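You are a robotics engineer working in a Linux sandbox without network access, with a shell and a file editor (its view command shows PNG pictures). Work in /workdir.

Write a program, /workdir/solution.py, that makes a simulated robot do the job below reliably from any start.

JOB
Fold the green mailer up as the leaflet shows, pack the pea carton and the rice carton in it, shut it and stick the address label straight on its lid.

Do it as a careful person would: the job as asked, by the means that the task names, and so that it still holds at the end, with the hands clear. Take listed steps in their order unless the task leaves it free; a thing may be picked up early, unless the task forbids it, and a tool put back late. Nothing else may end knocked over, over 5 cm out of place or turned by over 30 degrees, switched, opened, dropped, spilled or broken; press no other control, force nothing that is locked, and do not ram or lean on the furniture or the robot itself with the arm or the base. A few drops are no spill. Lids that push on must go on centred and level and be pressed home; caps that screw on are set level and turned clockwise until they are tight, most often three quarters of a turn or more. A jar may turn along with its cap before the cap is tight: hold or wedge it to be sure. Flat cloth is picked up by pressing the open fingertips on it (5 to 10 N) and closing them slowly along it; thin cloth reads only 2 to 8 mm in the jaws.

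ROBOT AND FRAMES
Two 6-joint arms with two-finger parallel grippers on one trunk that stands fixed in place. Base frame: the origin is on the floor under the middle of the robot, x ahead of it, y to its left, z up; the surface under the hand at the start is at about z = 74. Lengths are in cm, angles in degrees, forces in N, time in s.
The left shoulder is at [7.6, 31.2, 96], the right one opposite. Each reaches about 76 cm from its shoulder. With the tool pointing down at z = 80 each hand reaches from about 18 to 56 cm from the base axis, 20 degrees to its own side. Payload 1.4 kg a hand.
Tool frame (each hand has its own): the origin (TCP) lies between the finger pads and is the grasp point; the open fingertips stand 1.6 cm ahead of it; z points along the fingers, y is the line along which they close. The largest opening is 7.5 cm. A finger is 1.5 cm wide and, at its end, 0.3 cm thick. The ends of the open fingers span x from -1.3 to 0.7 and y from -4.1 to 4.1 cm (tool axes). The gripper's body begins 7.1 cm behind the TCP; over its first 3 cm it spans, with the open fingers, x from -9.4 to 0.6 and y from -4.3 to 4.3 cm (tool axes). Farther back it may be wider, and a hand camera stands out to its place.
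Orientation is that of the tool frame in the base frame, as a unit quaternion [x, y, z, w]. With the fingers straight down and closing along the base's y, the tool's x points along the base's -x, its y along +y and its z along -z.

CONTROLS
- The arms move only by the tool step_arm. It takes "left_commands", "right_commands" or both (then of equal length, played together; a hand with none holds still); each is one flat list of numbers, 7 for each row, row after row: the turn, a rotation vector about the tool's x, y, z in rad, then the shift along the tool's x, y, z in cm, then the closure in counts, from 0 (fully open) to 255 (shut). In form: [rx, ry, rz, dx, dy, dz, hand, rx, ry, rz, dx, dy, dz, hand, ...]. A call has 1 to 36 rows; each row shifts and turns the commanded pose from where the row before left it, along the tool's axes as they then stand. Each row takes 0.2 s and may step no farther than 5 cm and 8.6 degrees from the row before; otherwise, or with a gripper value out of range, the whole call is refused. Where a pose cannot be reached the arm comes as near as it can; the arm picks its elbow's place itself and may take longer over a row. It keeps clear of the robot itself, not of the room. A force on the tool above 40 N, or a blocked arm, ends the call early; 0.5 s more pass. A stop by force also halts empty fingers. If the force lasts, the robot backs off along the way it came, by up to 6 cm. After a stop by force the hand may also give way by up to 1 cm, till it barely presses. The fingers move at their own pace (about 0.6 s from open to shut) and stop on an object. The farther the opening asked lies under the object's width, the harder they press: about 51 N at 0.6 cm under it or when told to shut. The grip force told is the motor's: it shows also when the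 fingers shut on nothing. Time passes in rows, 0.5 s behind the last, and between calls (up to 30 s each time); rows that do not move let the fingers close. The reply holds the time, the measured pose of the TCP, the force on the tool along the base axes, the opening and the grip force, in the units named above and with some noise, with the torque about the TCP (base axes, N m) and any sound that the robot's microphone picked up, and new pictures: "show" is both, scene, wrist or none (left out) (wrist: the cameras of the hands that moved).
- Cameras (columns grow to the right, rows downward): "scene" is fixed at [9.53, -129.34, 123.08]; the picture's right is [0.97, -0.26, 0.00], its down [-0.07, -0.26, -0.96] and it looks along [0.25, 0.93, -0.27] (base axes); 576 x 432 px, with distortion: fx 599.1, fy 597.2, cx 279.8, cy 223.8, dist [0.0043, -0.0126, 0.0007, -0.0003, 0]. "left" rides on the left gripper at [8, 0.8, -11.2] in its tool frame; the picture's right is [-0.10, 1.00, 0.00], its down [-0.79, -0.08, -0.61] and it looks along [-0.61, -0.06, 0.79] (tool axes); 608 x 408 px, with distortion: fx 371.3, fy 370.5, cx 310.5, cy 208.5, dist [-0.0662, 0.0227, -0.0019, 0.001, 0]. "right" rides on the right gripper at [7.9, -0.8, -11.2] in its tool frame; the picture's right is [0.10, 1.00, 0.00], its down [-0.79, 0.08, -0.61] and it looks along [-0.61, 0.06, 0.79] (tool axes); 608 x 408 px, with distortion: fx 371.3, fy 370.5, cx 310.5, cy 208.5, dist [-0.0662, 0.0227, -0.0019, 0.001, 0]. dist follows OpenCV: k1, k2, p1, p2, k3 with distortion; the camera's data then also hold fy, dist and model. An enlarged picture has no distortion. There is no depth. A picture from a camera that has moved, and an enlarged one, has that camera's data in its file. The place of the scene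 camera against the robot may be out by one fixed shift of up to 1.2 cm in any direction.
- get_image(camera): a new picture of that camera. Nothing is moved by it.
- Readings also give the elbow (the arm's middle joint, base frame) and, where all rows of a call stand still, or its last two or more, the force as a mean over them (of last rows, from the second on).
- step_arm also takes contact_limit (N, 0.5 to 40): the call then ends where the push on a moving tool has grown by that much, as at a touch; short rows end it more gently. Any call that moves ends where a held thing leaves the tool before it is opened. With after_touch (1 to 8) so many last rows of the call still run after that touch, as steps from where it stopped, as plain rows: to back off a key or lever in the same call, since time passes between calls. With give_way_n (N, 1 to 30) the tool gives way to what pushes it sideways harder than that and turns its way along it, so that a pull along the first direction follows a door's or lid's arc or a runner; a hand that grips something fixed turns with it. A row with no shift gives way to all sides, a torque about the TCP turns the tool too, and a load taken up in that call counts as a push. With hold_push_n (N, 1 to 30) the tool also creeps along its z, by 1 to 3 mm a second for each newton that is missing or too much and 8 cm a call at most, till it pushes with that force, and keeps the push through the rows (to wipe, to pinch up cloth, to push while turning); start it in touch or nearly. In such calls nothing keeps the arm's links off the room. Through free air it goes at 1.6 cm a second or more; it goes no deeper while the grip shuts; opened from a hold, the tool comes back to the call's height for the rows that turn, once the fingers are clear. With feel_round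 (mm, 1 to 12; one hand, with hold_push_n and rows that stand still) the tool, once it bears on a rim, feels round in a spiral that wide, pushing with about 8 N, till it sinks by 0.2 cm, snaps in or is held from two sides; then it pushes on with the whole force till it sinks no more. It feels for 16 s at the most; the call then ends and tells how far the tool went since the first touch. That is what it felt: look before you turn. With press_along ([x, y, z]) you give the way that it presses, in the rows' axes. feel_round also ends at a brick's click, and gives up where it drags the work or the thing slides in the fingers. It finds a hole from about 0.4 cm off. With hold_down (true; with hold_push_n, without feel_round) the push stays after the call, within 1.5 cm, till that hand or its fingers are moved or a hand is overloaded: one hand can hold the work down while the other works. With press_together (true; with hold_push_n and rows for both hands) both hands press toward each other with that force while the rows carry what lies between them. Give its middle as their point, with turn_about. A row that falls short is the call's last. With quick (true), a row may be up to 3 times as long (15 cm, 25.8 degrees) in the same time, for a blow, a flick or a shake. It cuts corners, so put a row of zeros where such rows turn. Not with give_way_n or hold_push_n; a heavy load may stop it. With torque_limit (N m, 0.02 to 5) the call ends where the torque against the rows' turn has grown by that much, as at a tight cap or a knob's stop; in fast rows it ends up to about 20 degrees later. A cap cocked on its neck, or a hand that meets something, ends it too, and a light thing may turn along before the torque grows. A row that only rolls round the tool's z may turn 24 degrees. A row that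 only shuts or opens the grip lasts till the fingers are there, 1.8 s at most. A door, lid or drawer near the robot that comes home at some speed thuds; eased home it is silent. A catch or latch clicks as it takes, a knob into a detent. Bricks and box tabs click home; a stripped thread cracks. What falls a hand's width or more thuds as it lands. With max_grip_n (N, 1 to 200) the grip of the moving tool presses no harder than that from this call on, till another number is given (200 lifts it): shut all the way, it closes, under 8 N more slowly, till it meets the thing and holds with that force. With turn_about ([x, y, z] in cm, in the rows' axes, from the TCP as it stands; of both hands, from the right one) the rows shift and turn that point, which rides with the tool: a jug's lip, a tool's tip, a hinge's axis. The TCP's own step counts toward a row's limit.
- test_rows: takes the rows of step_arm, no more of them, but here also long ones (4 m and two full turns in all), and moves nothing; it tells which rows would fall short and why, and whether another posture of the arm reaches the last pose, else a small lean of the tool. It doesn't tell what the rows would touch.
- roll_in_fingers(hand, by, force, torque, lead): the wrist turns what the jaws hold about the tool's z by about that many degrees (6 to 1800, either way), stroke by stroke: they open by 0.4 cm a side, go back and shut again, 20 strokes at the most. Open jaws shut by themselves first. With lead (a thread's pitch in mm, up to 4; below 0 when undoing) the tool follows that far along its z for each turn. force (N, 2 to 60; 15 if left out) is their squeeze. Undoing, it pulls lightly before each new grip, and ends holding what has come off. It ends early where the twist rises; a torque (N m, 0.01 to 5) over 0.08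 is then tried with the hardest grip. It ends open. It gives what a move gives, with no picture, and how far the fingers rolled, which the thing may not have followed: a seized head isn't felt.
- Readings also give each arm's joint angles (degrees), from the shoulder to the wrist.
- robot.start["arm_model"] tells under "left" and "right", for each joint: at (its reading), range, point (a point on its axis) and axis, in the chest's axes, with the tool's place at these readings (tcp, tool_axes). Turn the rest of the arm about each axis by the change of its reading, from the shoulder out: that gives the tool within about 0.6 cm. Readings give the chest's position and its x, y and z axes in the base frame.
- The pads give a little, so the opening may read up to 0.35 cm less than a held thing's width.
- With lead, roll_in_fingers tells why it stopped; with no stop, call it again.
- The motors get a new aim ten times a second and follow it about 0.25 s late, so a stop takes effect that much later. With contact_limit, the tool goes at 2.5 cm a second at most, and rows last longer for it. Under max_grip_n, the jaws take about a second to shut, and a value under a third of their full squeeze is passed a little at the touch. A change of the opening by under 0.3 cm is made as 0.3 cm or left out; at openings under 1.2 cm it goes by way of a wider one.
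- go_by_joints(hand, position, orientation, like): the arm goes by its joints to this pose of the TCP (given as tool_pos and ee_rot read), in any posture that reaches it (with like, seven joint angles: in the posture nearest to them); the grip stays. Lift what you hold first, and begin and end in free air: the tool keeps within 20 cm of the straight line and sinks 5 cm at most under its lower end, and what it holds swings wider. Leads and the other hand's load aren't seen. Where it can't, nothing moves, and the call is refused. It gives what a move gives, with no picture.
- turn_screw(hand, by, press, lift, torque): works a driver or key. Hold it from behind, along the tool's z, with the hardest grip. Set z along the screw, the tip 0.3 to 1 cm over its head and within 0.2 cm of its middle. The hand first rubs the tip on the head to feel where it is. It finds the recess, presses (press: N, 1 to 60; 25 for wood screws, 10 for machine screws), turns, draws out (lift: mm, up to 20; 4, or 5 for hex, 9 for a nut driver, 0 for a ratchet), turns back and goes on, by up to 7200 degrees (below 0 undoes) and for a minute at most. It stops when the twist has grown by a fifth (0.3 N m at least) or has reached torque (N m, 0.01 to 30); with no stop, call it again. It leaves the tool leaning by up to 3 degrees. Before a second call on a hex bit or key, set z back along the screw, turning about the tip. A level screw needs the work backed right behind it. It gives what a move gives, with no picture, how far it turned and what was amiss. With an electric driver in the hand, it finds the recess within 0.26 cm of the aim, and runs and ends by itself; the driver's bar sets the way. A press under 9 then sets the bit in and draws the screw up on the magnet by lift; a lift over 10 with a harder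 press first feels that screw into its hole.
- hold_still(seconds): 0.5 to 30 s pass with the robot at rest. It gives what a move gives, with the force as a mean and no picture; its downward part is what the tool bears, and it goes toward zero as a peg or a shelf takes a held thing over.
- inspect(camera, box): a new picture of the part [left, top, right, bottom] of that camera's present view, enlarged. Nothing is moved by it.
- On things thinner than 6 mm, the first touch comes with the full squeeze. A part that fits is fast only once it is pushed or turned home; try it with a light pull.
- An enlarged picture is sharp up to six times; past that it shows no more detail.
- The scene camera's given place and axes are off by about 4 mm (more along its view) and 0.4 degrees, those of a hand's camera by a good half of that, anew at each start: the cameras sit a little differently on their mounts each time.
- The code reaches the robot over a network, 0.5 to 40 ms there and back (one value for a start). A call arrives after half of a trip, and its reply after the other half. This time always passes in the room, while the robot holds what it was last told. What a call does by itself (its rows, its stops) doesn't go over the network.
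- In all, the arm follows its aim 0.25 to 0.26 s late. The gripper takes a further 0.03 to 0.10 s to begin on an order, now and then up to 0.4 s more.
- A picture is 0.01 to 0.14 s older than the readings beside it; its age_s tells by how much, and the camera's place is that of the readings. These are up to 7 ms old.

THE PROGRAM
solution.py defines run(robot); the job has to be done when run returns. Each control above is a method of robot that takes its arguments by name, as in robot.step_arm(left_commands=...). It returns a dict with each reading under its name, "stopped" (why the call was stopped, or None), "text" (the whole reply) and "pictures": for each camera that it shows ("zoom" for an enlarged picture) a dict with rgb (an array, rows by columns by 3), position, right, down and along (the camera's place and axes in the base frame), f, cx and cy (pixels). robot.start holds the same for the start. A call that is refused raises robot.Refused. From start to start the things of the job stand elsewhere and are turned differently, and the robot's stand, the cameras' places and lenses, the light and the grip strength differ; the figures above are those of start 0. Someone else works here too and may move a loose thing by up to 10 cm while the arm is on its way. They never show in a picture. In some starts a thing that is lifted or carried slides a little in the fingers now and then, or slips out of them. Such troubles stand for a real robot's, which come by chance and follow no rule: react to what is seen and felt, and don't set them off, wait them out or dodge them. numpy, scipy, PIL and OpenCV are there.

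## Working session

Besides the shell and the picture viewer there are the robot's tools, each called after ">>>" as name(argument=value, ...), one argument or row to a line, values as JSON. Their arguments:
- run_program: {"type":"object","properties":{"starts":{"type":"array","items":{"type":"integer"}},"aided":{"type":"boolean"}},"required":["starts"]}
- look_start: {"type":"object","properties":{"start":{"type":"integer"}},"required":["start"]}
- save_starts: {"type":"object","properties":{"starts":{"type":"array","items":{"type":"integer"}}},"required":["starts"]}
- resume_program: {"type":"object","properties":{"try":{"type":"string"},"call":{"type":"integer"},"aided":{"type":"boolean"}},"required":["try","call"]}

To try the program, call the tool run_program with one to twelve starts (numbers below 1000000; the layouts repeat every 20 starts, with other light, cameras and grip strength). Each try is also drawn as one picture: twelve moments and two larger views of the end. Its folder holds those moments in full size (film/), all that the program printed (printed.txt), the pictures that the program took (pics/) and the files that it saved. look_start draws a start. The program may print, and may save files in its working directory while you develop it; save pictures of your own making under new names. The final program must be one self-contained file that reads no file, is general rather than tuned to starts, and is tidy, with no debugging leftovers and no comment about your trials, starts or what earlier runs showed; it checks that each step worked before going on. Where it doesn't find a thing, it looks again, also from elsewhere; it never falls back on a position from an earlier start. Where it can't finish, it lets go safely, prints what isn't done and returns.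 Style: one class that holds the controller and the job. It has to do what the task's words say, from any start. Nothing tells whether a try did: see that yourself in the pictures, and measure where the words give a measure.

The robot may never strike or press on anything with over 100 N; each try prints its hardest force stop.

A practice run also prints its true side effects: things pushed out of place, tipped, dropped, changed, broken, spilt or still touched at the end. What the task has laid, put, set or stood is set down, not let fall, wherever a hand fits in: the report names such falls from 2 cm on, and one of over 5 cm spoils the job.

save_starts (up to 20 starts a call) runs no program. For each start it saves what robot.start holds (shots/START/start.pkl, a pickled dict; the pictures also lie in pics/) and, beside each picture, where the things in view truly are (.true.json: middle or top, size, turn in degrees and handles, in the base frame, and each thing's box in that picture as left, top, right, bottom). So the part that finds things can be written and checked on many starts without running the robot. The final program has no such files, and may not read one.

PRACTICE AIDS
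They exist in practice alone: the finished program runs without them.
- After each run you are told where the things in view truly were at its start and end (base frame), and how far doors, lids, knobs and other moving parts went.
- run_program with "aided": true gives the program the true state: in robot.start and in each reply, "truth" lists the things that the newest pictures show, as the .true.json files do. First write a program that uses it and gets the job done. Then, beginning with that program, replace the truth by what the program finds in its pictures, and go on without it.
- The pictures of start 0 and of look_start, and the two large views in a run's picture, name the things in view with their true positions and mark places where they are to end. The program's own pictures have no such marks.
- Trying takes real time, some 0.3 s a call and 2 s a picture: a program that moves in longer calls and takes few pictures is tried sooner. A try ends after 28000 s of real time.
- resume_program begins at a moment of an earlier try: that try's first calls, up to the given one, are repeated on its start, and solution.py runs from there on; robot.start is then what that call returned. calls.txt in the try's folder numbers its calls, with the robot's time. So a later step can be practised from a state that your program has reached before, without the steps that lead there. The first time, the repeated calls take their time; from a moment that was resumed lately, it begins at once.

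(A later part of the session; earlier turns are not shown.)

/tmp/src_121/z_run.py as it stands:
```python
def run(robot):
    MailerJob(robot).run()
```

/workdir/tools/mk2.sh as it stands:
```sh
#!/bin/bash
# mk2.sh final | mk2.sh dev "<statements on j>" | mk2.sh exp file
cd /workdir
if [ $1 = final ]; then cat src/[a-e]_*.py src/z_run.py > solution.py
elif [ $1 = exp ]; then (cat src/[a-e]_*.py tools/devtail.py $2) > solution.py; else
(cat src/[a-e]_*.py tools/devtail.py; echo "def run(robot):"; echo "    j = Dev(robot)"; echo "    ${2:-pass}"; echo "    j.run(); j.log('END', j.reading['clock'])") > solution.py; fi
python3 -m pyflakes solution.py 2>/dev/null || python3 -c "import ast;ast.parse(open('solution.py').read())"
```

```bash
cd /workdir; cat src/c_vis.py | sed -n '1,235p;315,387p'
```

```text
    # ------------------------------------------------------------------ vision

    def view(self, camera, picture=None):
        """A picture, undistorted and white-balanced as on the flat blank, with its calibrated camera."""
        if picture is None and camera == 'scene':
            picture = self.zoom(self.origin + self.axes @ vec(5, 0, 5), 31)
        elif picture is None:
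            if self.read_joints(camera)[2] < STRETCHED:
                self.wait(1)
            picture = self.robot.get_image(camera=camera)['pictures'][camera]
        lens = np.array([[picture['f'], 0, picture['cx']],
                         [0, picture.get('fy', picture['f']), picture['cy']], [0, 0, 1]], float)
        rgb = picture['rgb']
        if np.any(picture.get('dist', 0)):
            rgb = cv2.undistort(rgb, lens, vec(*picture['dist']))
        rgb = cv2.GaussianBlur(rgb.astype(np.float32), (0, 0), 0.9) + 4
        card = (rgb[..., 1] > 1.2 * rgb[..., 0]) & (rgb[..., 1] > 1.1 * rgb[..., 2])
        if self.edge is None and card.sum() > 4000:
            gain = CARD_COLOUR / np.median(rgb[card], axis=0)
            self.gain[camera] = gain / gain.mean()
        red, green, blue = np.moveaxis(rgb * self.gain[camera].astype(np.float32), -1, 0)
        warmth, light = (red - blue) / (red + blue), (red + green + blue) / 3
        wood = warmth > 0.18
        view = dict(camera=camera, lens=lens, warmth=warmth, greenness=(green - red) / (green + red),
                    blueness=(blue - green) / (blue + green), maps={}, pale=0.155, bright=1.1,
                    light=light / np.median(light[wood] if wood.sum() > 4000 else light))
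        view.update(self.camera_pose(camera, picture))
        return dict(view, hidden=self.behind_arms(view))

    def behind_arms(self, view):
        """Where the links of the arms cover the scene camera's picture."""
        mask = np.zeros(view['light'].shape, np.uint8)
        for hand in HANDS if view['camera'] == 'scene' else ():
            joints = self.forward(hand, self.read_joints(hand))[2]
            pixels = self.project(view, joints).astype(np.int32)
            thickness = 10 * view['lens'][0, 0] / np.linalg.norm(joints[2] - view['place'])
            cv2.polylines(mask, [pixels], False, 1, int(thickness))
        return mask > 0

    def zoom(self, point, radius):
        """An enlarged picture of the scene camera's view round a point."""
        scene, way = self.scene, point - self.scene['position']
        scale = scene['f'] / max(way @ scene['along'], 30)
        height, width = scene['rgb'].shape[:2]
        half = vec(1, height / width) * min(radius * scale, width / 2)
        middle = vec(scene['cx'], scene['cy']) + scale * vec(way @ scene['right'], way @ scene['down'])
        middle = np.clip(middle, half, vec(width, height) - half)
        box = [int(value) for value in (*(middle - half), *(middle + half))]
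        return self.robot.inspect(camera='scene', box=box)['pictures']['zoom']

    def camera_pose(self, camera, picture):
        """The camera's true pose, and how a shift and a turn of it depend on the calibration."""
        place = vec(*picture['position'])
        axes = Rotation.from_matrix(np.array([picture['right'], picture['down'], picture['along']]).T).as_matrix()
        slot, jacobian = SLOT[camera], np.zeros((6, len(SPREAD)))
        if camera == 'scene':
            error = self.calibration[slot:slot + 6]
            jacobian[:, slot:slot + 6] = np.eye(6)
            place = place + error[:3]
            return dict(place=place, axes=spin(error[3:]) @ axes, pivot=place, jacobian=jacobian,
                        noise=np.repeat([0.05, 0.02], 3))
        (read_place, read_axes), (tcp, tool) = self.read_pose(camera), self.pose(camera)
        mount = self.calibration[slot + 6:slot + 12]
        place = tcp + tool @ (read_axes.T @ (place - read_place) + mount[:3])
        jacobian[:, slot:slot + 6] = self.slopes(camera, self.read_joints(camera))
        jacobian[:3, slot:slot + 6] -= self.slopes(camera, HOME)[:3]
        jacobian[:3, slot + 12:slot + 15] = np.eye(3)
        jacobian[:3, slot + 6:slot + 9] = jacobian[3:, slot + 9:slot + 12] = tool
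        jacobian[:3, slot + 9:slot + 12] = np.radians(np.cross(tool.T, tcp - place)).T
        return dict(place=place, axes=tool @ spin(mount[3:]) @ read_axes.T @ axes, pivot=tcp, jacobian=jacobian,
                    noise=np.repeat([0.1, 0.25], 3))

    @staticmethod
    def colours(view, kind):
        """Maps of a view: above 0 on the thing's colour; and 1 on it, -1 beside it, 0 where it may be hidden."""
        if kind not in view['maps']:
            warmth, light, greenness = view['warmth'], view['light'], view['greenness']
            if kind == 'mailer':
                inside = np.minimum(greenness - 0.04, -2 * view['blueness'] - 0.04)
            elif kind == 'rice':
                inside = np.minimum(warmth - 0.35, greenness + 0.14)
            elif kind == 'pea':
                inside = np.min([view['pale'] - warmth, warmth, (light - 0.8) / 4, 0.05 - greenness], axis=0)
            else:
                inside = np.min([0.09 - warmth, (light - view['bright']) / 6, 0.12 - greenness], axis=0)
            if kind != 'mailer':
                inside = cv2.morphologyEx(cv2.medianBlur(inside, 3), cv2.MORPH_CLOSE, np.ones((13, 13), np.uint8))
            clear = (warmth > view['pale'] + 0.01) | (light > 0.95) | (kind == 'label')
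            if kind != 'mailer':
                clear |= greenness > 0.1
            view['maps'][kind] = inside, np.where(inside > 0, 1, -1.0 * (clear & ~view['hidden'])).astype(np.float32)
        return view['maps'][kind]

    @staticmethod
    def project(view, points, error=np.zeros(6)):
        """Pixels of points, for the camera shifted and turned about its pivot by error."""
        turned = spin(error[3:])
        place = view['pivot'] + error[:3] + turned @ (view['place'] - view['pivot'])
        seen = (points - place) @ (turned @ view['axes'] @ view['lens'].T)
        return np.clip(seen[..., :2] / np.maximum(seen[..., 2:], 1e-3), -3000, 3000)

    @staticmethod
    def sample(image, pixels, outside=0.0):
        pixels = pixels.astype(np.float32)
        return cv2.remap(image, pixels[..., 0], pixels[..., 1], cv2.INTER_LINEAR,
                         borderMode=cv2.BORDER_CONSTANT, borderValue=outside)

    @staticmethod
    def faces(kind, state):
        """The flat faces of a thing as (axes, origin, face)."""
        axes = rz(state['yaw']) @ ry(state.get('pitch', 0)) @ rx(state.get('roll', 0))
        origin = vec(state['x'], state['y'], TABLE + state['z'])
        if kind == 'label':
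            return [(axes, origin, LABEL_FACE), (axes @ ry(state.get('bend', 0)), origin, LABEL_END)]
        if kind != 'mailer':
            return [(axes @ turned, origin + axes @ offset, flat) for turned, offset, flat in CARTON_FACES]
        placed = {None: (axes, origin)}
        for name, (parent, point, axis, _) in PANELS.items():
            axes, origin = placed[parent]
            folded = turn(axis, state.get(name, 0))
            placed[name] = axes @ folded, origin + axes @ (point - folded @ point)
        return [(*placed[name], panel[3]) for name, panel in PANELS.items()]

    def silhouette(self, view, faces, error=np.zeros(6)):
        mask = np.zeros(view['light'].shape, np.uint8)
        for axes, origin, (corners, _, _) in faces:
            pixels = self.project(view, corners @ axes.T + origin, error)
            cv2.fillPoly(mask, [(8 * pixels).astype(np.int32)], 1, shift=3)
        return mask

    def cover(self, views, kind, state):
        """Areas in cm2 of the thing (of a carton, its top) that have its colour, and that clearly have not."""
        faces, areas = self.faces(kind, state)[:1 if kind in ('pea', 'rice') else None], np.zeros(2)
        middle = vec(self.mailer['x'], self.mailer['y'], TABLE) if kind == 'mailer' else faces[0][1]
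        for view in views:
            evidence = self.colours(view, kind)[1][self.silhouette(view, faces) > 0]
            scale = np.linalg.norm(middle - view['place']) / view['lens'][0, 0]
            areas += scale ** 2 * vec((evidence > 0).sum(), (evidence < 0).sum())
        return areas

    def locate(self, views, state, span, swing):
        """Try the mailer at all places within span and all turns within swing; give the best."""
        faces, centre = self.faces('mailer', state), vec(state['x'], state['y'], 0)
        points = np.vstack([(0.8 * flat[1] + 0.2 * flat[0].mean(0)) @ axes.T + origin for axes, origin, flat in faces])
        points = points[::1 + len(points) // 160] - centre
        steps = np.arange(-span, span + 0.1, 1.5)
        shifts = np.array([(x, y, 0) for x in steps for y in steps])
        best = []
        for angle in np.arange(-swing, swing + 0.1, 6):
            tried = (points @ rz(angle).T + centre)[None] + shifts[:, None]
            score = -0.003 * np.linalg.norm(shifts, axis=1)
            for view in views:
                score += self.sample(self.colours(view, 'mailer')[1], self.project(view, tried)).mean(1)
            x, y, _ = centre + shifts[score.argmax()]
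            best.append(dict(state, x=x, y=y, yaw=state['yaw'] + angle))
        return max(best, key=lambda tried: self.cover(views, 'mailer', tried) @ (1, -1))

    def patches(self, view, kind, z):
        """Small patches of a carton's or the label's colour on the table, as states; the largest first."""
        xs = np.arange(self.edge + 2, self.edge + 42, 0.25)
        ys = np.arange(-70, -12, 0.25) if kind == 'label' else np.arange(5, 68, 0.25)
        grid = np.stack([*np.meshgrid(xs, ys), np.full((len(ys), len(xs)), TABLE + z + 0.7 * (kind != 'label'))], -1)
        evidence = self.sample(self.colours(view, kind)[1], self.project(view, grid))
        solid = cv2.morphologyEx(np.uint8(evidence > 0), cv2.MORPH_OPEN, np.ones((5, 5)))
        count, parts = cv2.connectedComponents(solid)
        patches = []
        for part in (np.uint8(parts == index) for index in range(1, count)):
            ring = evidence[cv2.dilate(part, np.ones((13, 13))) > cv2.dilate(part, np.ones((5, 5)))]
            if 8 < part.sum() / 16 < 130 and part.sum() == part[1:-1, 1:-1].sum() and (ring < 0).mean() > 0.4:
                centre, size, yaw = cv2.minAreaRect(np.float32(grid[part > 0][:, :2]))
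                yaw = (yaw + 45) % 90 - 45 if kind == 'label' else yaw + 90 * (size[1] > size[0])
                x, y, _ = vec(*centre, 0) - rz(yaw) @ vec(1.55 * (kind == 'label'), 0, 0)
                patches.append((int(part.sum()), dict(x=x, y=y, z=z, yaw=yaw)))
        return [state for _, state in sorted(patches, key=lambda patch: -patch[0])]

    def edge_offsets(self, view, kind, faces, error, reach):
        """For each rim point on the outline: how far out, in cm, the picture shows the thing's edge."""
        sides = [np.sign((view['place'] - origin) @ axes[:, 2]) for axes, origin, _ in faces]
        skin = 0.15 * (kind == 'mailer')

        def rim(placed):
            return np.vstack([flat[1] @ axes.T + origin + skin * side * axes[:, 2]
                              for (axes, origin, flat), side in zip(placed, sides)])

        points = rim(faces)
        pixels = self.project(view, points, error)
        along = np.vstack([side * flat[2] @ axes.T for (axes, _, flat), side in zip(faces, sides)])
        along = self.project(view, points + 0.05 * along, error) - pixels
        normals = along[:, ::-1] * (-1, 1) / (np.linalg.norm(along, axis=1, keepdims=True) + 1e-9)
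        scale = view['lens'][0, 0] / np.linalg.norm(points - view['place'], axis=1)

        def outward(image, distances, outside=0.0):
            return self.sample(image, pixels[:, None] + normals[:, None] * distances[..., None], outside)

        mask = self.silhouette(view, faces, error).astype(np.float32)
        on_outline = (outward(mask, 1.5 + scale[:, None] * vec(0.15, 0.45), 1.0) < 0.3).all(1)
        inside, evidence = self.colours(view, kind)
        distances = np.maximum(reach * scale, 5)[:, None] * np.linspace(-1, 1, 41)
        margin = np.maximum(0.2 * scale, 2.5)[:, None]
        level = outward(inside, distances)
        edge = ((level[:, :-1] > 0) & (level[:, 1:] <= 0) & (outward(evidence, distances - margin)[:, :-1] > 0.9)
                & (outward(evidence, distances + margin)[:, 1:] < -0.9))
        each, nearest = np.arange(len(points)), np.where(edge, np.abs(distances[:, :-1]), 1e9).argmin(1)
        share = level[each, nearest] / (level[each, nearest] - level[each, nearest + 1] + 1e-9)
        offsets = (distances[each, nearest] + share * (distances[:, 1] - distances[:, 0])) / scale
        seen = on_outline & edge[each, nearest]

        def moved(placed, camera_error):
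            return (((self.project(view, rim(placed), camera_error) - pixels) * normals).sum(1) / scale)[seen]

        return offsets[seen], moved

    def fit(self, views, kind, state, free, learn=False):
        """Fit the thing's outline to the views. free: the numbers of its state that may change -> their spread.

        Gives the new state, the spread that is left in those numbers and how many rim points agree.
        With learn, what the views tell about the cameras and the arms goes into the calibration.
        """
        names, count = list(free), len(free)
        jacobian = np.vstack([view['jacobian'] for view in views])
        cameras = jacobian @ self.covariance @ jacobian.T + np.diag(np.hstack([view['noise'] for view in views]) ** 2)
        prior = np.diag(np.r_[1 / vec(*free.values()) ** 2, np.zeros(len(cameras))])
        prior[count:, count:] = np.linalg.inv(cameras)
        start = np.r_[[state.get(name, 0) for name in names], np.zeros(len(cameras))]
        values, nudge = start.copy(), 0.05
        for reach in (5, 5, 4, 3) * learn + (2.5, 2, 1.5, 1, 0.7, 0.5, 0.4, 0.4):
            state = dict(state, **dict(zip(names, values)))
            faces = self.faces(kind, state)
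            nudged = [self.faces(kind, dict(state, **{name: state[name] + nudge})) for name in names]
            normal, gradient, agreeing = prior.copy(), prior @ (start - values), 0
            for index, view in enumerate(views):
                slot = slice(count + 6 * index, count + 6 * index + 6)
                offsets, moved = self.edge_offsets(view, kind, faces, values[slot], reach)
                slopes = np.zeros((len(values), len(offsets)))
                slopes[:count] = [moved(placed, values[slot]) / nudge for placed in nudged]
        """Measure the mailer from where the hands are; keep its last pose if it is hidden."""
        self.see_mailer([self.view(self.work), self.view('scene')], {}, 3, 6)

    def see_thing(self, views, kind, guess, strict=False):
        """A carton or the label near the guess, or None. It has to show plainly where the guess may be anything."""
        for view in views:
            # Glare pales the wood and shadow greys the label, so the limits follow what the view shows there.
            mask = self.silhouette(view, self.faces(kind, guess))
            ring = cv2.dilate(mask, np.ones((41, 41))) > mask
            if kind == 'pea' and mask.any() and ring.any():
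                middle = (np.median(view['warmth'][mask > 0]) + np.median(view['warmth'][ring])) / 2
                view.update(pale=np.clip(middle, 0.1, 0.155), maps={})
            elif kind == 'label' and mask.any():
                view.update(bright=np.clip(0.68 * np.median(view['light'][mask > 0]), 0.8, 1.1), maps={})
        state, doubt, agreeing = self.fit(views, kind, guess, dict(x=3, y=3, yaw=15, z=0.1))
        coloured, missing = self.cover(views, kind, state)
        sharp = max(doubt['x'], doubt['y']) < 0.5
        plain = agreeing >= 28 and coloured > 20 and missing < 0.25 * coloured
        likely = agreeing >= 18 and coloured > 15 and missing < 0.8 * coloured or agreeing >= 42 and coloured > 10
        return state if (plain and sharp if strict else plain or likely and sharp) else None

    def look_down_at(self, hand, x, y, z):
        """A view from this hand of a place on the table. The arm keeps away from the table's ends."""
        choices = []
        for yaw in range(0, 91, 30):
            self.set_frame(dict(x=x, y=y, yaw=yaw if hand == 'left' else -yaw))
            for back in (4.5, 9, 15):
                point = self.in_base(hand, via((-back, 0, 19.5 + z), lean(1.2 * (back - 4.5)), 7.5))
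                miss, joints = self.shortfall(hand, point)
                choices.append((miss + 0.005 * yaw + 0.1 * back + max(0, 0.9 - joints[2]) * 3
                                + 0.3 * max(0, abs(point['place'][1]) - 42), point))
        point = min(choices, key=lambda choice: choice[0])[1]
        self.move(**{hand: [point, dict(point, rows=4)]})
        return self.view(hand)

    def find(self, kind):
        """Look for a carton or the label: where it was last seen, then all over its side of the table."""
        hand, side, z = ('right', -1, FEEDER_TOP) if kind == 'label' else ('left', 1, 0.9 + CARTON[2] / 2)
        places = [(self.edge + ahead, side * y) for ahead, y in ((15, 38), (27, 34), (7, 36), (18, 50), (20, 20))]
        places[:0] = [(self.found[name]['x'], self.found[name]['y']) for name in (kind, 'pea' * (kind == 'rice'))
                      if name in self.found]
        for x, y in places:
            for _ in range(2):
                view = self.look_down_at(hand, x, y, z)
                patches = self.patches(view, kind, z)
                for patch in patches:
                    state = self.see_thing([view], kind, patch, True)
                    if state:
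                        self.found[kind] = state
                        return state
                if not patches:
                    break
                x, y = patches[0]['x'], np.clip(patches[0]['y'], -56, 52)
        raise RuntimeError(f'the {kind} is not to be seen')

    def find_table_edge(self, views):
        """The x of the table's front edge, where the warm wood ends."""
        xs = np.arange(12, 44, 0.25)
        grid = np.array([[(x, y, TABLE) for y in np.arange(-36, 37, 1.5)] for x in xs])
        steps = []
        for view in views:
            pixels = self.project(view, grid)
            warmth = self.sample(view['warmth'], pixels, np.nan)
            card = self.sample(view['greenness'], pixels) > 0
            gripper = (self.sample(view['light'], pixels) < 0.8) & (warmth < 0.15) & (pixels[..., 1] > 150)
            warmth[card | gripper] = np.nan
            steps.append(np.clip(warmth[6:] - warmth[:-6], -0.1, 0.1))
        steps = np.hstack(steps)
        score = np.nansum(steps, 1) / (np.isfinite(steps).sum(1) + 20)
        if score.max() < 0.025:
            return xs[0]
        return float(np.median(xs[3:-3][score > 0.8 * score.max()]))
```

```bash
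cd /workdir; sed -n 1,150p src/e_pack.py; grep -n '#\|"""' src/d_fold.py
```

```text
    # ------------------------------------------------------------------ packing

    def carton_grip(self, carton):
        """Set the frame under a carton, facing the way that the left hand takes it best; give the hand's axes."""
        choices = []
        for yaw in (carton['yaw'], carton['yaw'] + 180):
            self.set_frame(dict(carton, yaw=yaw), carton['z'] - CARTON[2] / 2)
            for roll in (0, 4, -4, 8, -8, 12, -12, 16, -16):
                axes = rx(roll) @ lean(30)
                misses = [self.shortfall('left', via(point, axes, tip=0)) for point in ((-1, 0, 2), (-2, 0, 10))]
                outward = max(0, carton['y'] - 12 * sind(yaw) - 52)
                choices.append((30 * misses[0][0] + 8 * misses[1][0] + abs(roll) + 2 * abs(misses[0][1][5]) + outward,
                                yaw, roll))
        _, yaw, roll = min(choices)
        self.set_frame(dict(carton, yaw=yaw), carton['z'] - CARTON[2] / 2)
        return rx(roll) @ lean(30)

    def pick_carton(self, kind, attempt):
        """Take a carton across its width and lift it; give its state as it lay, or None.

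        Where the look from close by has failed twice, the one from above has to do.
        """
        carton = self.find(kind)
        axes = self.carton_grip(carton)
        self.move([via((-3, 0, 15), axes, 7.5, tip=0), via((-1.5, 0, 7), axes, 7.5, rows=4, tip=0)])
        seen = self.see_thing([self.view('left')], kind, carton) or (carton if attempt > 1 else None)
        if not seen or np.hypot(seen['x'] - carton['x'], seen['y'] - carton['y']) > 2.5:
            self.move([via((-3, 0, 15), axes, 7.5, tip=0)])
            return None
        heading = np.degrees(np.arctan2(self.axes[1, 0], self.axes[0, 0]))
        self.set_frame(dict(seen, yaw=heading + (seen['yaw'] - heading + 90) % 180 - 90), seen['z'] - CARTON[2] / 2)
        self.move([via((-1, 0, 5.5), axes, 7.5, tip=0), via((-1, 0, 2), axes, 7.5, rows=4, tip=0)])
        self.move([via((-1, 0, 2), axes, rows=6, tip=0)], grip=25)
        if abs(self.width() - CARTON[1]) > 0.6:
            self.move([via((-1, 0, 2), axes, 7.5, rows=4, tip=0), via((-3, 0, 15), axes, 7.5, tip=0)], grip=200)
            return None
        self.carrying = kind
        self.move([via((-1, 0, 5), axes, rows=3, tip=0), via((-2, 0, 10.5), axes, tip=0)])
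        return seen

    def carton_in_hand(self, kind):
        """How far along the fingers' plane the carried carton lies from where it was taken: shift and pitch."""
        middle = self.origin + self.axes @ MIRROR @ (self.tip() + (1, 0, -0.6))
        guess = dict(x=middle[0], y=middle[1], z=middle[2] - TABLE, yaw=self.mailer['yaw'])
        state, doubt, agreeing = self.fit([self.view(camera) for camera in SLOT], kind, guess,
                                          dict(x=1, y=0.4, z=0.8, yaw=3, pitch=10, roll=5))
        if agreeing < 25 or doubt['pitch'] > 3 or doubt['x'] > 0.4:
            return np.zeros(3), 0.0
        shift = self.axes.T @ (vec(state['x'], state['y'], TABLE + state['z']) - middle)
        return np.clip(shift, -2, 2) * (1, 0, 1), np.clip(state['pitch'], -15, 15)

    def is_packed(self, kind):
        """Whether the carton's top shows inside the mailer."""
        patch = np.array([[(u, v, 3.1) for u in np.arange(-3, 3.1)] for v in np.arange(-8, 8.1, 0.5)])
        for hand in HANDS:
            view = self.view(hand)
            coloured = self.sample(self.colours(view, kind)[1], self.project(view, patch @ self.axes.T + self.origin))
            if (coloured > 0).sum() > 30:
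                return True
        return False

    def pack(self, kind, v, attempt):
        self.use('left')
        self.loose = {}
        if attempt and self.is_packed(kind):
            return True
        self.move([via((-3, -26, 19), lean(10, 0, 30), 7.5)], [ASIDE])
        if self.pick_carton(kind, attempt):
            self.set_frame(self.mailer)
            self.move([via((-2.5, -16, 11.5), lean(30), force=(0, 0, 1), tip=0),
                       via((-1.2, v, 10.5), lean(30), rows=3, force=(0, 0, 1), tip=0)])
            if abs(self.width() - CARTON[1]) < 0.6:
                shift, pitch = self.carton_in_hand(kind)
                axes, offset = lean(30 + pitch), ry(-pitch) @ (vec(-1, 0, 0.6) - shift)

                def over(u, z, width=0.0, rows=3, force=0.0):
                    return via(vec(u, v, z) + offset, axes, width, rows=rows, force=(0, 0, force), tip=0)

                self.move([over(0, 7.7, force=1), over(0, 2.6, rows=5, force=1), over(0.4, 1.7, force=-2),
                           over(0.4, 1.7, rows=2, force=-2)])
                self.carrying = None
                self.move([over(0.4, 1.8, 6.5, 4), over(-0.5, 8.5, 6.5)], grip=200)
        self.carrying = None
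        self.move(self.rise(self.work, 17, width=7.5), grip=200)
        self.look()
        return self.is_packed(kind)

    # ------------------------------------------------------------------ shutting

    @staticmethod
    def on_lid(opening, along, ahead, v):
        """A point so far along the lid and so far before its inside, with the lid open by an angle."""
        return vec(6.15 - along * cosd(opening) - ahead * sind(opening), v,
                   5.5 + along * sind(opening) - ahead * cosd(opening))

    def opening(self):
        """How far the lid is open. It stands upright unless it is plainly seen to lean forward."""
        return 90 - self.mailer.get('lid', 0) * (self.mailer.get('lid', 0) > 5)

    def use_nearer_hand(self):
        self.use('right' if self.mailer['y'] < -4 else 'left')

    def crease_wings(self, attempt):
        """Pinch both wings of the upright lid and turn them forward."""
        def wing(angle, width=0.0, back=0.0, rows=2, down=0.0):
            axes = rz(-angle) @ lean(0, 48, 90)
            point = self.on_lid(90, 7, 2 * sind(angle), -9.3 - 2 * cosd(angle)) - back * axes[:, 2]
            return via(point, axes, width, rows=rows, force=(0, 0, -down))

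        wings = [hand + ' wing' for hand in HANDS]
        self.loose = {'lid': (-10, 20), **dict.fromkeys(wings, (0, 80))}
        start = max(0.0, min(self.mailer.get(name, 0) for name in wings))
        self.both([wing(start, 5, 9), wing(start, 5, 4), wing(start, 5, rows=3), wing(start, rows=4), wing(start)])
        self.both([wing(angle, down=2) for angle in np.linspace(start, 70, 5)[1:]])
        for first, second in (HANDS, HANDS[::-1]):
            self.move(**{first: [wing(85, down=2), wing(102, down=2), wing(102, down=2, rows=10), wing(85), wing(68)],
                         second: [wing(68, down=2)]})
        self.both([wing(60), wing(60, 4, rows=3), wing(60, 4, 6)])
        self.look(**dict.fromkeys(wings, 54))
        return all(self.mailer[name] > 30 for name in wings)

    def hold_carton(self, work):
        """The other hand holds the packed box down by a carton while the working hand starts on its way."""
        self.move(work, [via((-5, -15, 16), HOLDING), via((-3, -6.2, 13), HOLDING)])
        self.press(self.other, (-2, -3.4, 3.1), HOLDING, 14, 5)

    def see_wings(self):
        """Measure the wings from straight ahead of the lid, where they show against the table."""
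        ahead = via((-4, -2, 23), lean(25), 7.5)
        self.move([via((-5, -12, 23), lean(20, 0, 20), 7.5), ahead, dict(ahead, rows=3)], [ASIDE])
        creases = {'lid': (-20, 40), 'left wing': (40, 110), 'right wing': (40, 110)}
        self.see_mailer([self.view(self.work)], creases, 3, 6)
        self.move([via((-5, -15, 21), lean(15, 5, 50), 7.5)])

    def fold_wing(self, hand, attempt):
        """Squeeze a wing nearly flat against the lid, so that it springs back to square."""
        self.use(hand)
        self.loose = {}

        def wing(angle, gap, force=0.0, radius=(2.6, 2.0, 3.0)[attempt % 3], out=0.0, rows=3):
            ahead = radius * sind(angle) - 0.15 * cosd(angle)
            point = self.on_lid(opening, 7.2, ahead, -9.3 - radius * cosd(angle) - 0.15 * sind(angle) - out)
            return via(point, lean(90 - opening, 60, 90), ahead + 0.15 + gap, 1, rows, (0, force * sind(angle), 0))

        opening = self.opening()
        self.hold_carton([via((0, -24, 17), lean(5, 45, 90), 4)])
        self.move([wing(48, 1.3, out=8, rows=2), wing(48, 1.6, out=1.7, rows=2), wing(55, 1.6, rows=2),
                   wing(75, 1.5, 3.5), wing(95, 1.3, 6.5), wing(115, 0.8, 7), wing(135, 0.3, 7, 2.9),
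                   wing(150, 0, 6, 3.2), wing(160, 0, 6, 3.2)], grip=20)
        squeezed = 0.7 < self.width() < 2.4
1:    # ------------------------------------------------------------------ getting ready
4:        """Calibrate arms and cameras on the flat blank, and find the table's edge and the other things."""
23:        """The least and the greatest y of the blank at which the hands pass the boards and the feeder."""
36:        """Where the blank has to lie: in reach, between the two boards, with room for a finger in front."""
42:        # The front and the back wall need less room at the sides, but both hands near the middle.
46:        """Whether the blank lies near enough to its place for the hands to pass on both sides."""
51:        """Press on both ends of the blank and slide it to (x, y), square to the robot."""
91:            # The hand that has less far to go presses less, or it would hold the blank back.
116:        """Slide the blank back where it has strayed far. Its sides must still lie flat."""
122:    # ------------------------------------------------------------------ front and back wall
125:        """With the back wall held down, push on the blank's front edge and lift it by friction."""
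153:        """Tip the base up about the back crease, pinch the front wall and fold it as the base comes down."""
160:        # The blank is drawn back while its lid rises, so that the flap clears whatever stands behind it.
203:        """Touch the base at a point; give how much higher than the card the fingertip then reads."""
208:        """Push the front (sign -1) or back (+1) wall over the base, from angle until it is folded by top."""
224:        """Fold the front wall far past upright, so that it springs back to upright."""
252:        """Pinch a lid wing, swing the lid forward with it and fold the back wall far past upright."""
295:    # ------------------------------------------------------------------ ears and side walls
298:        """The other hand holds the base down while the working hand starts on its way."""
304:        """Sweep both ears of one side far in, so that they spring back to square."""
318:            # On the back ear the finger sinks as it goes, so that its friction keeps the back wall upright.
339:        """Lift a side's edge by friction, pinch its inner wall and pull the outer wall up with it."""
368:                # A first, short lift leaves the edge off the table, where the next one meets it with the whole pad.
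390:        """Nudge the front wall in until it stands upright."""
398:        """Stand the back wall upright by the lid's wing, and bend that wing out of the side's way."""
409:        """One finger stands the outer wall up, the other rolls the inner wall over and down against it.
413:        """
432:        """Set the box square by its pinched wall. The right side is rolled with room left beside the feeder."""
443:        """Tilt the shut jaws on the rolled wall: that shears its inner layer down until the tabs click home."""
456:        """Whether the side looks more like a locked one than like any that has sprung back."""
```

```bash
cd /workdir; tools/mk2.sh final; awk 'length>120' solution.py | wc -l; wc -l solution.py; grep -n "open(\|truth\|print(\|^import\|^from\|^class\|^def " solution.py; rm -rf /tmp/src_122; cp -r src /tmp/src_122; cp solution.py tools/final_122.py; diff tools/final_118.py solution.py | wc -l; ls runs | tail -3
```

```text
0
1838 solution.py
7:import re
9:import cv2
10:import numpy as np
11:from scipy.spatial.transform import Rotation
40:def vec(*values):
44:def sind(angle):
48:def cosd(angle):
52:def turn(axis, angle):
59:def rx(angle):
63:def ry(angle):
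67:def rz(angle):
71:def spin(degrees):
77:def rotvec(matrix):
86:def lean(forward=0.0, inward=0.0, yaw=0.0):
91:def via(point, axes, width=0.0, finger=0, rows=1, force=(0, 0, 0), tip=1.6):
97:def face(outline):
111:def rectangle(u0, u1, v0, v1):
115:def blank():
175:class MailerJob:
1792:            print('The label is stuck on, but not straight.')
1834:            print(f'Not finished: {undone} ({reason}); the steps after that are not done.')
1837:def run(robot):
80
121_start249
121_start250
121_start253
```

>>> run_program(
  starts=[312,313,314,315,316,317,318,319,300,301,302,303],
  aided=false,
)

```text
start 312: the program ran to its end; ended at 984 s after 472 calls; force stops 0; side effects: none; picture: runs/122_start312/film.png
truly, at the start (base frame, cm): green mailer middle [47.8, -8.0, 74.1], turned -114.0 degrees; pea carton middle [52.0, 28.8, 76.3], turned -85.0 degrees; green mailer inside top [48.2, -8.2, 74.3], turned -114.0 degrees; rice carton middle [63.0, 29.1, 76.3], turned -92.0 degrees; address label middle [48.2, -39.6, 82.4], turned -85.0 degrees; green mailer right front ear middle [34.8, -16.1, 74.1], turned to -0.0 degrees (shut 90.0, open 0.0); green mailer right outer wall middle [42.6, -19.9, 74.1], turned to 0.0 degrees (shut 90.0, open 0.0); green mailer right wall top middle [41.4, -22.6, 74.1], turned to 0.0 degrees (shut 90.0, open 0.0); green mailer right inner wall middle [40.2, -25.3, 74.1], turned to 0.0 degrees (shut 90.0, open 0.0); green mailer front wall middle [39.8, -4.5, 74.1], turned to 0.0 degrees (shut 90.0, open 0.0); green mailer right back ear middle [50.6, -23.1, 74.1], turned to 0.0 degrees (shut 90.0, open 0.0); green mailer back wall middle [55.9, -11.6, 74.1], turned to -0.0 degrees (shut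 90.0, open 0.0); green mailer left front ear middle [45.0, 7.1, 74.1], turned to -0.0 degrees (shut 90.0, open 0.0); label feeder middle [51.8, -39.3, 78.6], turned -85.0 degrees; green mailer left outer wall middle [53.1, 3.9, 74.1], turned to 0.0 degrees (shut 90.0, open 0.0); green mailer right lid wing middle [59.5, -25.3, 74.1], turned to 0.0 degrees (shut 90.0, open 0.0)
truly, at the end (base frame, cm): green mailer middle [44.4, -4.1, 74.1], turned -89.0 degrees; address label middle [45.2, -6.0, 79.4], turned -87.0 degrees; green mailer right wall top middle [44.6, -14.1, 79.5], turned to 89.1 degrees (shut 90.0, open 0.0); green mailer left wall top middle [44.2, 5.9, 79.5], turned to 89.0 degrees (shut 90.0, open 0.0); green mailer right outer wall middle [44.6, -14.4, 76.8], turned to 89.5 degrees (shut 90.0, open 0.0); green mailer right lid wing middle [44.5, -13.2, 77.3], turned to 92.3 degrees (shut 90.0, open 0.0); green mailer right inner wall middle [44.6, -13.7, 76.9], turned to 90.2 degrees (shut 90.0, open 0.0); green mailer left outer wall middle [44.2, 6.3, 76.8], turned to 89.5 degrees (shut 90.0, open 0.0); green mailer left lid wing middle [44.2, 5.1, 77.3], turned to 89.9 degrees (shut 90.0, open 0.0); green mailer left inner wall middle [44.2, 5.5, 76.9], turned to 90.2 degrees (shut 90.0, open 0.0); green mailer lid middle [44.5, -4.1, 79.2], turned to 91.3 degrees (shut 90.0, open 0.0); label feeder middle [51.8, -39.3, 78.6], turned -85.0 degrees; green mailer front wall middle [38.2, -4.2, 76.8], turned to 89.4 degrees (shut 90.0, open 0.0); green mailer tuck flap middle [38.5, -4.2, 76.7], turned to 88.1 degrees (shut 90.0, open 0.0); green mailer back wall middle [50.5, -4.0, 76.8], turned to 90.9 degrees (shut 90.0, open 0.0); parcel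 label board middle [56.7, -38.9, 75.9], turned -85.0 degrees
truly, parts that move: green mailer right front ear turns from 90 (shut) to 0 (open) degrees: -0 at the start, -27.9 to 147.3 on the way, 89.5 at the end; green mailer right outer wall turns from 90 (shut) to 0 (open) degrees: 0 at the start, 0 to 90.5 on the way, 89.5 at the end; green mailer right wall top turns from 90 (shut) to 0 (open) degrees: 0 at the start, -0.2 to 99.6 on the way, 89.1 at the end; green mailer right inner wall turns from 90 (shut) to 0 (open) degrees: 0 at the start, -1.3 to 110.1 on the way, 90.2 at the end; green mailer front wall turns from 90 (shut) to 0 (open) degrees: 0 at the start, 0 to 146.3 on the way, 89.4 at the end; green mailer right back ear turns from 90 (shut) to 0 (open) degrees: 0 at the start, -32.7 to 148.8 on the way, 89.5 at the end; green mailer back wall turns from 90 (shut) to 0 (open) degrees: -0 at the start, -0 to 149.1 on the way, 90.9 at the end; green mailer left front ear turns from 90 (shut) to 0 (open) degrees: -0 at the start, -27.9 to 144.9 on the way, 89.5 at the end

start 313: the program ran to its end; ended at 794 s after 359 calls; force stops 0; side effects: none; picture: runs/122_start313/film.png
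truly, at the start (base frame, cm): green mailer middle [43.7, -0.7, 74.1], turned -87.0 degrees; pea carton middle [46.2, 50.0, 76.3], turned 139.0 degrees; green mailer inside top [44.1, -0.7, 74.3], turned -87.0 degrees; rice carton middle [38.6, 42.1, 76.3], turned 132.0 degrees; address label middle [36.0, -38.4, 82.4], turned -79.0 degrees; green mailer right front ear middle [35.6, -13.8, 74.1], turned to -0.0 degrees (shut 90.0, open 0.0); green mailer front wall middle [34.9, -1.1, 74.1], turned to 0.0 degrees (shut 90.0, open 0.0); green mailer right outer wall middle [44.3, -13.7, 74.1], turned to 0.0 degrees (shut 90.0, open 0.0); green mailer left inner wall middle [42.8, 18.2, 74.1], turned to 0.0 degrees (shut 90.0, open 0.0); green mailer left front ear middle [34.4, 11.6, 74.1], turned to -0.0 degrees (shut 90.0, open 0.0); green mailer right wall top middle [44.4, -16.7, 74.1], turned to 0.0 degrees (shut 90.0, open 0.0); green mailer left wall top middle [42.9, 15.3, 74.1], turned to 0.0 degrees (shut 90.0, open 0.0); green mailer right inner wall middle [44.5, -19.6, 74.1], turned to 0.0 degrees (shut 90.0, open 0.0); green mailer left outer wall middle [43.1, 12.3, 74.1], turned to 0.0 degrees (shut 90.0, open 0.0); green mailer right back ear middle [52.9, -13.0, 74.1], turned to 0.0 degrees (shut 90.0, open 0.0); parcel goods board middle [42.4, 46.0, 75.9], turned 136.0 degrees
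truly, at the end (base frame, cm): green mailer middle [43.7, -3.5, 74.1], turned -92.0 degrees; address label middle [44.3, -5.5, 79.5], turned -91.0 degrees; green mailer right wall top middle [43.4, -13.6, 79.5], turned to 88.6 degrees (shut 90.0, open 0.0); green mailer left wall top middle [44.0, 6.5, 79.5], turned to 88.4 degrees (shut 90.0, open 0.0); green mailer right outer wall middle [43.4, -13.9, 76.8], turned to 89.5 degrees (shut 90.0, open 0.0); green mailer right lid wing middle [43.3, -12.6, 77.3], turned to 93.1 degrees (shut 90.0, open 0.0); green mailer left outer wall middle [44.0, 6.8, 76.8], turned to 89.5 degrees (shut 90.0, open 0.0); green mailer right inner wall middle [43.4, -13.2, 76.9], turned to 90.6 degrees (shut 90.0, open 0.0); green mailer left lid wing middle [43.9, 5.5, 77.3], turned to 93.3 degrees (shut 90.0, open 0.0); green mailer left inner wall middle [44.0, 6.1, 76.9], turned to 90.8 degrees (shut 90.0, open 0.0); label feeder middle [39.6, -37.7, 78.6], turned -79.0 degrees; green mailer lid middle [43.7, -3.6, 79.2], turned to 91.2 degrees (shut 90.0, open 0.0); parcel label board middle [44.4, -36.7, 75.9], turned -79.0 degrees; green mailer front wall middle [37.5, -3.4, 76.8], turned to 89.4 degrees (shut 90.0, open 0.0); green mailer tuck flap middle [37.8, -3.4, 76.7], turned to 88.3 degrees (shut 90.0, open 0.0); green mailer back wall middle [49.8, -3.7, 76.8], turned to 91.0 degrees (shut 90.0, open 0.0)
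truly, parts that move: green mailer right front ear turns from 90 (shut) to 0 (open) degrees: -0 at the start, -27.5 to 149.2 on the way, 89.5 at the end; green mailer front wall turns from 90 (shut) to 0 (open) degrees: 0 at the start, 0 to 146 on the way, 89.4 at the end; green mailer right outer wall turns from 90 (shut) to 0 (open) degrees: 0 at the start, 0 to 90.5 on the way, 89.5 at the end; green mailer left inner wall turns from 90 (shut) to 0 (open) degrees: 0 at the start, -1.7 to 111.2 on the way, 90.8 at the end; green mailer left front ear turns from 90 (shut) to 0 (open) degrees: -0 at the start, -27.5 to 145.6 on the way, 89.5 at the end; green mailer right wall top turns from 90 (shut) to 0 (open) degrees: 0 at the start, -0.2 to 99.3 on the way, 88.6 at the end; green mailer left wall top turns from 90 (shut) to 0 (open) degrees: 0 at the start, -0.2 to 98.9 on the way, 88.4 at the end; green mailer right inner wall turns from 90 (shut) to 0 (open) degrees: 0 at the start, -2.1 to 110 on the way, 90.6 at the end

start 314: the program ran to its end; ended at 810 s after 370 calls; force stops 1, the hardest at 40 N; side effects: none; picture: runs/122_start314/film.png
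truly, at the start (base frame, cm): green mailer middle [36.1, 15.1, 74.1], turned -122.0 degrees; pea carton middle [40.0, 56.7, 76.3], turned 157.0 degrees; green mailer inside top [36.4, 14.9, 74.3], turned -122.0 degrees; rice carton middle [35.1, 46.8, 76.3], turned 150.0 degrees; address label middle [31.7, -35.3, 82.4], turned -71.0 degrees; green mailer right wall top middle [27.6, 1.6, 74.1], turned to 0.0 degrees (shut 90.0, open 0.0); green mailer right outer wall middle [29.2, 4.1, 74.1], turned to 0.0 degrees (shut 90.0, open 0.0); green mailer right inner wall middle [26.0, -0.9, 74.1], turned to 0.0 degrees (shut 90.0, open 0.0); green mailer right front ear middle [22.0, 9.0, 74.1], turned to -0.0 degrees (shut 90.0, open 0.0); green mailer right back ear middle [36.7, -0.2, 74.1], turned to 0.0 degrees (shut 90.0, open 0.0); green mailer left front ear middle [35.4, 30.5, 74.1], turned to -0.0 degrees (shut 90.0, open 0.0); green mailer front wall middle [28.6, 19.8, 74.1], turned to 0.0 degrees (shut 90.0, open 0.0); green mailer back wall middle [43.5, 10.5, 74.1], turned to -0.0 degrees (shut 90.0, open 0.0); green mailer right lid wing middle [45.1, -3.7, 74.1], turned to 0.0 degrees (shut 90.0, open 0.0); parcel goods board middle [37.5, 51.7, 75.9], turned 154.0 degrees; green mailer left outer wall middle [42.9, 26.2, 74.1], turned to 0.0 degrees (shut 90.0, open 0.0)
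truly, at the end (base frame, cm): green mailer middle [40.8, 0.2, 74.1], turned -90.0 degrees; address label middle [41.7, -2.2, 79.5], turned -89.0 degrees; green mailer right wall top middle [40.8, -9.8, 79.5], turned to 81.8 degrees (shut 90.0, open 0.0); green mailer left wall top middle [40.8, 10.2, 79.5], turned to 90.5 degrees (shut 90.0, open 0.0); green mailer right outer wall middle [40.8, -10.2, 76.8], turned to 89.5 degrees (shut 90.0, open 0.0); green mailer left outer wall middle [40.8, 10.5, 76.8], turned to 89.5 degrees (shut 90.0, open 0.0); green mailer left lid wing middle [40.8, 9.3, 77.3], turned to 91.7 degrees (shut 90.0, open 0.0); green mailer right lid wing middle [40.8, -9.0, 77.3], turned to 91.1 degrees (shut 90.0, open 0.0); green mailer right inner wall middle [40.8, -9.5, 76.9], turned to 97.3 degrees (shut 90.0, open 0.0); green mailer left inner wall middle [40.8, 9.8, 76.8], turned to 88.8 degrees (shut 90.0, open 0.0); label feeder middle [35.2, -34.1, 78.6], turned -71.0 degrees; parcel label board middle [39.8, -32.5, 75.9], turned -71.0 degrees; green mailer lid middle [40.9, 0.2, 79.2], turned to 91.2 degrees (shut 90.0, open 0.0); green mailer front wall middle [34.7, 0.2, 76.8], turned to 89.3 degrees (shut 90.0, open 0.0); green mailer tuck flap middle [35.0, 0.2, 76.7], turned to 88.3 degrees (shut 90.0, open 0.0); green mailer back wall middle [46.9, 0.2, 76.8], turned to 91.0 degrees (shut 90.0, open 0.0)
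truly, parts that move: green mailer right wall top turns from 90 (shut) to 0 (open) degrees: 0 at the start, -0.3 to 99.1 on the way, 81.8 at the end; green mailer right outer wall turns from 90 (shut) to 0 (open) degrees: 0 at the start, -0.1 to 90.5 on the way, 89.5 at the end; green mailer right inner wall turns from 90 (shut) to 0 (open) degrees: 0 at the start, -2.6 to 118.8 on the way, 97.3 at the end; green mailer right front ear turns from 90 (shut) to 0 (open) degrees: -0 at the start, -25.2 to 145.7 on the way, 89.5 at the end; green mailer right back ear turns from 90 (shut) to 0 (open) degrees: 0 at the start, -68.3 to 146 on the way, 89.5 at the end; green mailer left front ear turns from 90 (shut) to 0 (open) degrees: -0 at the start, -25.2 to 148.9 on the way, 89.5 at the end; green mailer front wall turns from 90 (shut) to 0 (open) degrees: 0 at the start, 0 to 145.2 on the way, 89.3 at the end; green mailer back wall turns from 90 (shut) to 0 (open) degrees: -0 at the start, -0 to 159 on the way, 91 at the end

start 315: the program ran to its end; ended at 786 s after 352 calls; force stops 0; side effects: none; picture: runs/122_start315/film.png
truly, at the start (base frame, cm): green mailer middle [37.7, -6.8, 74.1], turned -95.0 degrees; pea carton middle [41.6, 26.0, 76.3], turned -85.0 degrees; green mailer inside top [38.1, -6.9, 74.3], turned -95.0 degrees; rice carton middle [52.6, 26.4, 76.3], turned -92.0 degrees; address label middle [39.0, -48.0, 82.4], turned -83.0 degrees; green mailer right front ear middle [27.9, -18.6, 74.1], turned to -0.0 degrees (shut 90.0, open 0.0); green mailer front wall middle [29.0, -6.0, 74.1], turned to 0.0 degrees (shut 90.0, open 0.0); green mailer right outer wall middle [36.5, -19.8, 74.1], turned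 to 0.0 degrees (shut 90.0, open 0.0); green mailer right wall top middle [36.2, -22.7, 74.1], turned to 0.0 degrees (shut 90.0, open 0.0); green mailer right inner wall middle [35.9, -25.7, 74.1], turned to 0.0 degrees (shut 90.0, open 0.0); green mailer right back ear middle [45.1, -20.3, 74.1], turned to 0.0 degrees (shut 90.0, open 0.0); green mailer back wall middle [46.5, -7.7, 74.1], turned to -0.0 degrees (shut 90.0, open 0.0); green mailer left front ear middle [30.3, 6.7, 74.1], turned to -0.0 degrees (shut 90.0, open 0.0); green mailer left outer wall middle [38.9, 6.1, 74.1], turned to 0.0 degrees (shut 90.0, open 0.0); green mailer left wall top middle [39.2, 9.1, 74.1], turned to 0.0 degrees (shut 90.0, open 0.0); green mailer left back ear middle [47.6, 5.0, 74.1], turned to 0.0 degrees (shut 90.0, open 0.0)
truly, at the end (base frame, cm): green mailer middle [42.1, -4.0, 74.1], turned -92.0 degrees; address label middle [42.7, -6.1, 79.4], turned -91.0 degrees; green mailer left wall top middle [42.4, 6.0, 79.5], turned to 89.1 degrees (shut 90.0, open 0.0); green mailer right wall top middle [41.8, -14.0, 79.5], turned to 88.7 degrees (shut 90.0, open 0.0); green mailer left outer wall middle [42.4, 6.3, 76.8], turned to 89.5 degrees (shut 90.0, open 0.0); green mailer left lid wing middle [42.3, 5.1, 77.3], turned to 91.9 degrees (shut 90.0, open 0.0); green mailer right outer wall middle [41.8, -14.4, 76.8], turned to 89.5 degrees (shut 90.0, open 0.0); green mailer left inner wall middle [42.4, 5.6, 76.9], turned to 90.1 degrees (shut 90.0, open 0.0); green mailer right lid wing middle [41.8, -13.2, 77.3], turned to 91.3 degrees (shut 90.0, open 0.0); green mailer right inner wall middle [41.8, -13.7, 76.9], turned to 90.6 degrees (shut 90.0, open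 0.0); green mailer lid middle [42.2, -4.0, 79.2], turned to 91.2 degrees (shut 90.0, open 0.0); parcel goods board middle [47.1, 26.2, 75.9], turned -88.0 degrees; green mailer front wall middle [35.9, -3.8, 76.8], turned to 89.4 degrees (shut 90.0, open 0.0); green mailer tuck flap middle [36.2, -3.9, 76.7], turned to 88.3 degrees (shut 90.0, open 0.0); green mailer back wall middle [48.2, -4.2, 76.8], turned to 91.0 degrees (shut 90.0, open 0.0); label feeder middle [42.7, -47.6, 78.6], turned -83.0 degrees
truly, parts that move: green mailer right front ear turns from 90 (shut) to 0 (open) degrees: -0 at the start, -26.9 to 150.6 on the way, 89.5 at the end; green mailer front wall turns from 90 (shut) to 0 (open) degrees: 0 at the start, 0 to 145.8 on the way, 89.4 at the end; green mailer right outer wall turns from 90 (shut) to 0 (open) degrees: 0 at the start, 0 to 90.5 on the way, 89.5 at the end; green mailer right wall top turns from 90 (shut) to 0 (open) degrees: 0 at the start, -0.2 to 99.4 on the way, 88.7 at the end; green mailer right inner wall turns from 90 (shut) to 0 (open) degrees: 0 at the start, -1.2 to 99.2 on the way, 90.6 at the end; green mailer right back ear turns from 90 (shut) to 0 (open) degrees: 0 at the start, -68.3 to 146.7 on the way, 89.5 at the end; green mailer back wall turns from 90 (shut) to 0 (open) degrees: -0 at the start, -0 to 159 on the way, 91 at the end; green mailer left front ear turns from 90 (shut) to 0 (open) degrees: -0 at the start, -26.9 to 145.1 on the way, 89.5 at the end

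start 316: the program ran to its end; ended at 808 s after 385 calls; force stops 3, the hardest at 40 N; side effects: none; picture: runs/122_start316/film.png
truly, at the start (base frame, cm): green mailer middle [42.4, -5.3, 74.1], turned -112.0 degrees; pea carton middle [46.8, 26.4, 76.3], turned -91.0 degrees; green mailer inside top [42.8, -5.5, 74.3], turned -112.0 degrees; rice carton middle [57.8, 25.7, 76.3], turned -98.0 degrees; address label middle [42.6, -47.6, 82.4], turned -83.0 degrees; green mailer right front ear middle [29.6, -13.8, 74.1], turned to -0.0 degrees (shut 90.0, open 0.0); green mailer right outer wall middle [37.5, -17.4, 74.1], turned to 0.0 degrees (shut 90.0, open 0.0); green mailer right wall top middle [36.4, -20.1, 74.1], turned to 0.0 degrees (shut 90.0, open 0.0); green mailer right inner wall middle [35.3, -22.9, 74.1], turned to 0.0 degrees (shut 90.0, open 0.0); green mailer front wall middle [34.3, -2.0, 74.1], turned to 0.0 degrees (shut 90.0, open 0.0); green mailer right back ear middle [45.7, -20.4, 74.1], turned to 0.0 degrees (shut 90.0, open 0.0); green mailer back wall middle [50.6, -8.7, 74.1], turned to -0.0 degrees (shut 90.0, open 0.0); green mailer left front ear middle [39.2, 9.7, 74.1], turned to -0.0 degrees (shut 90.0, open 0.0); green mailer right lid wing middle [54.6, -22.3, 74.1], turned to 0.0 degrees (shut 90.0, open 0.0); green mailer left outer wall middle [47.4, 6.7, 74.1], turned to 0.0 degrees (shut 90.0, open 0.0); green mailer lid middle [58.6, -12.0, 74.1], turned to -0.0 degrees (shut 90.0, open 0.0)
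truly, at the end (base frame, cm): green mailer middle [40.9, -4.3, 74.1], turned -87.0 degrees; address label middle [41.7, -6.1, 79.5], turned -89.0 degrees; green mailer right wall top middle [41.4, -14.3, 79.5], turned to 89.5 degrees (shut 90.0, open 0.0); green mailer left wall top middle [40.4, 5.8, 79.5], turned to 87.6 degrees (shut 90.0, open 0.0); green mailer right outer wall middle [41.4, -14.6, 76.8], turned to 89.5 degrees (shut 90.0, open 0.0); green mailer right lid wing middle [41.3, -13.4, 77.3], turned to 92.3 degrees (shut 90.0, open 0.0); green mailer right inner wall middle [41.4, -13.9, 76.9], turned to 89.7 degrees (shut 90.0, open 0.0); green mailer left outer wall middle [40.4, 6.1, 76.8], turned to 89.5 degrees (shut 90.0, open 0.0); green mailer left lid wing middle [40.4, 4.9, 77.3], turned to 91.4 degrees (shut 90.0, open 0.0); green mailer left inner wall middle [40.4, 5.4, 76.9], turned to 91.6 degrees (shut 90.0, open 0.0); green mailer lid middle [41.0, -4.3, 79.2], turned to 91.1 degrees (shut 90.0, open 0.0); green mailer front wall middle [34.7, -4.6, 76.8], turned to 89.4 degrees (shut 90.0, open 0.0); green mailer tuck flap middle [35.0, -4.5, 76.7], turned to 88.4 degrees (shut 90.0, open 0.0); green mailer back wall middle [47.0, -4.0, 76.8], turned to 91.1 degrees (shut 90.0, open 0.0); parcel goods board middle [52.3, 26.1, 75.9], turned -94.0 degrees; label feeder middle [46.3, -47.2, 78.6], turned -83.0 degrees
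truly, parts that move: green mailer right front ear turns from 90 (shut) to 0 (open) degrees: -0 at the start, -27.9 to 147.3 on the way, 89.5 at the end; green mailer right outer wall turns from 90 (shut) to 0 (open) degrees: 0 at the start, 0 to 90.5 on the way, 89.5 at the end; green mailer right wall top turns from 90 (shut) to 0 (open) degrees: 0 at the start, -0.2 to 99.5 on the way, 89.5 at the end; green mailer right inner wall turns from 90 (shut) to 0 (open) degrees: 0 at the start, -0.1 to 110.4 on the way, 89.7 at the end; green mailer front wall turns from 90 (shut) to 0 (open) degrees: 0 at the start, 0 to 146.5 on the way, 89.4 at the end; green mailer right back ear turns from 90 (shut) to 0 (open) degrees: 0 at the start, -36.8 to 149 on the way, 89.5 at the end; green mailer back wall turns from 90 (shut) to 0 (open) degrees: -0 at the start, -0 to 150.2 on the way, 91.1 at the end; green mailer left front ear turns from 90 (shut) to 0 (open) degrees: -0 at the start, -27.9 to 147.2 on the way, 89.5 at the end

start 317: the program ran to its end; ended at 817 s after 373 calls; force stops 0; side effects: none; picture: runs/122_start317/film.png
truly, at the start (base frame, cm): green mailer middle [38.5, -10.5, 74.1], turned -77.0 degrees; pea carton middle [37.9, 25.3, 76.3], turned -81.0 degrees; green mailer inside top [38.9, -10.4, 74.3], turned -77.0 degrees; rice carton middle [48.9, 26.3, 76.3], turned -88.0 degrees; address label middle [38.2, -43.4, 82.4], turned -81.0 degrees; green mailer left inner wall middle [34.2, 8.0, 74.1], turned to 0.0 degrees (shut 90.0, open 0.0); green mailer left wall top middle [34.9, 5.1, 74.1], turned to 0.0 degrees (shut 90.0, open 0.0); green mailer left outer wall middle [35.6, 2.2, 74.1], turned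 to 0.0 degrees (shut 90.0, open 0.0); green mailer left front ear middle [27.2, 0.0, 74.1], turned to -0.0 degrees (shut 90.0, open 0.0); green mailer front wall middle [29.9, -12.4, 74.1], turned to 0.0 degrees (shut 90.0, open 0.0); green mailer left back ear middle [44.1, 3.9, 74.1], turned to 0.0 degrees (shut 90.0, open 0.0); green mailer right front ear middle [32.9, -24.8, 74.1], turned to -0.0 degrees (shut 90.0, open 0.0); green mailer right outer wall middle [41.4, -23.1, 74.1], turned to 0.0 degrees (shut 90.0, open 0.0); parcel goods board middle [43.4, 25.8, 75.9], turned -84.0 degrees; green mailer right wall top middle [42.0, -26.1, 74.1], turned to 0.0 degrees (shut 90.0, open 0.0); green mailer back wall middle [47.1, -8.5, 74.1], turned to -0.0 degrees (shut 90.0, open 0.0)
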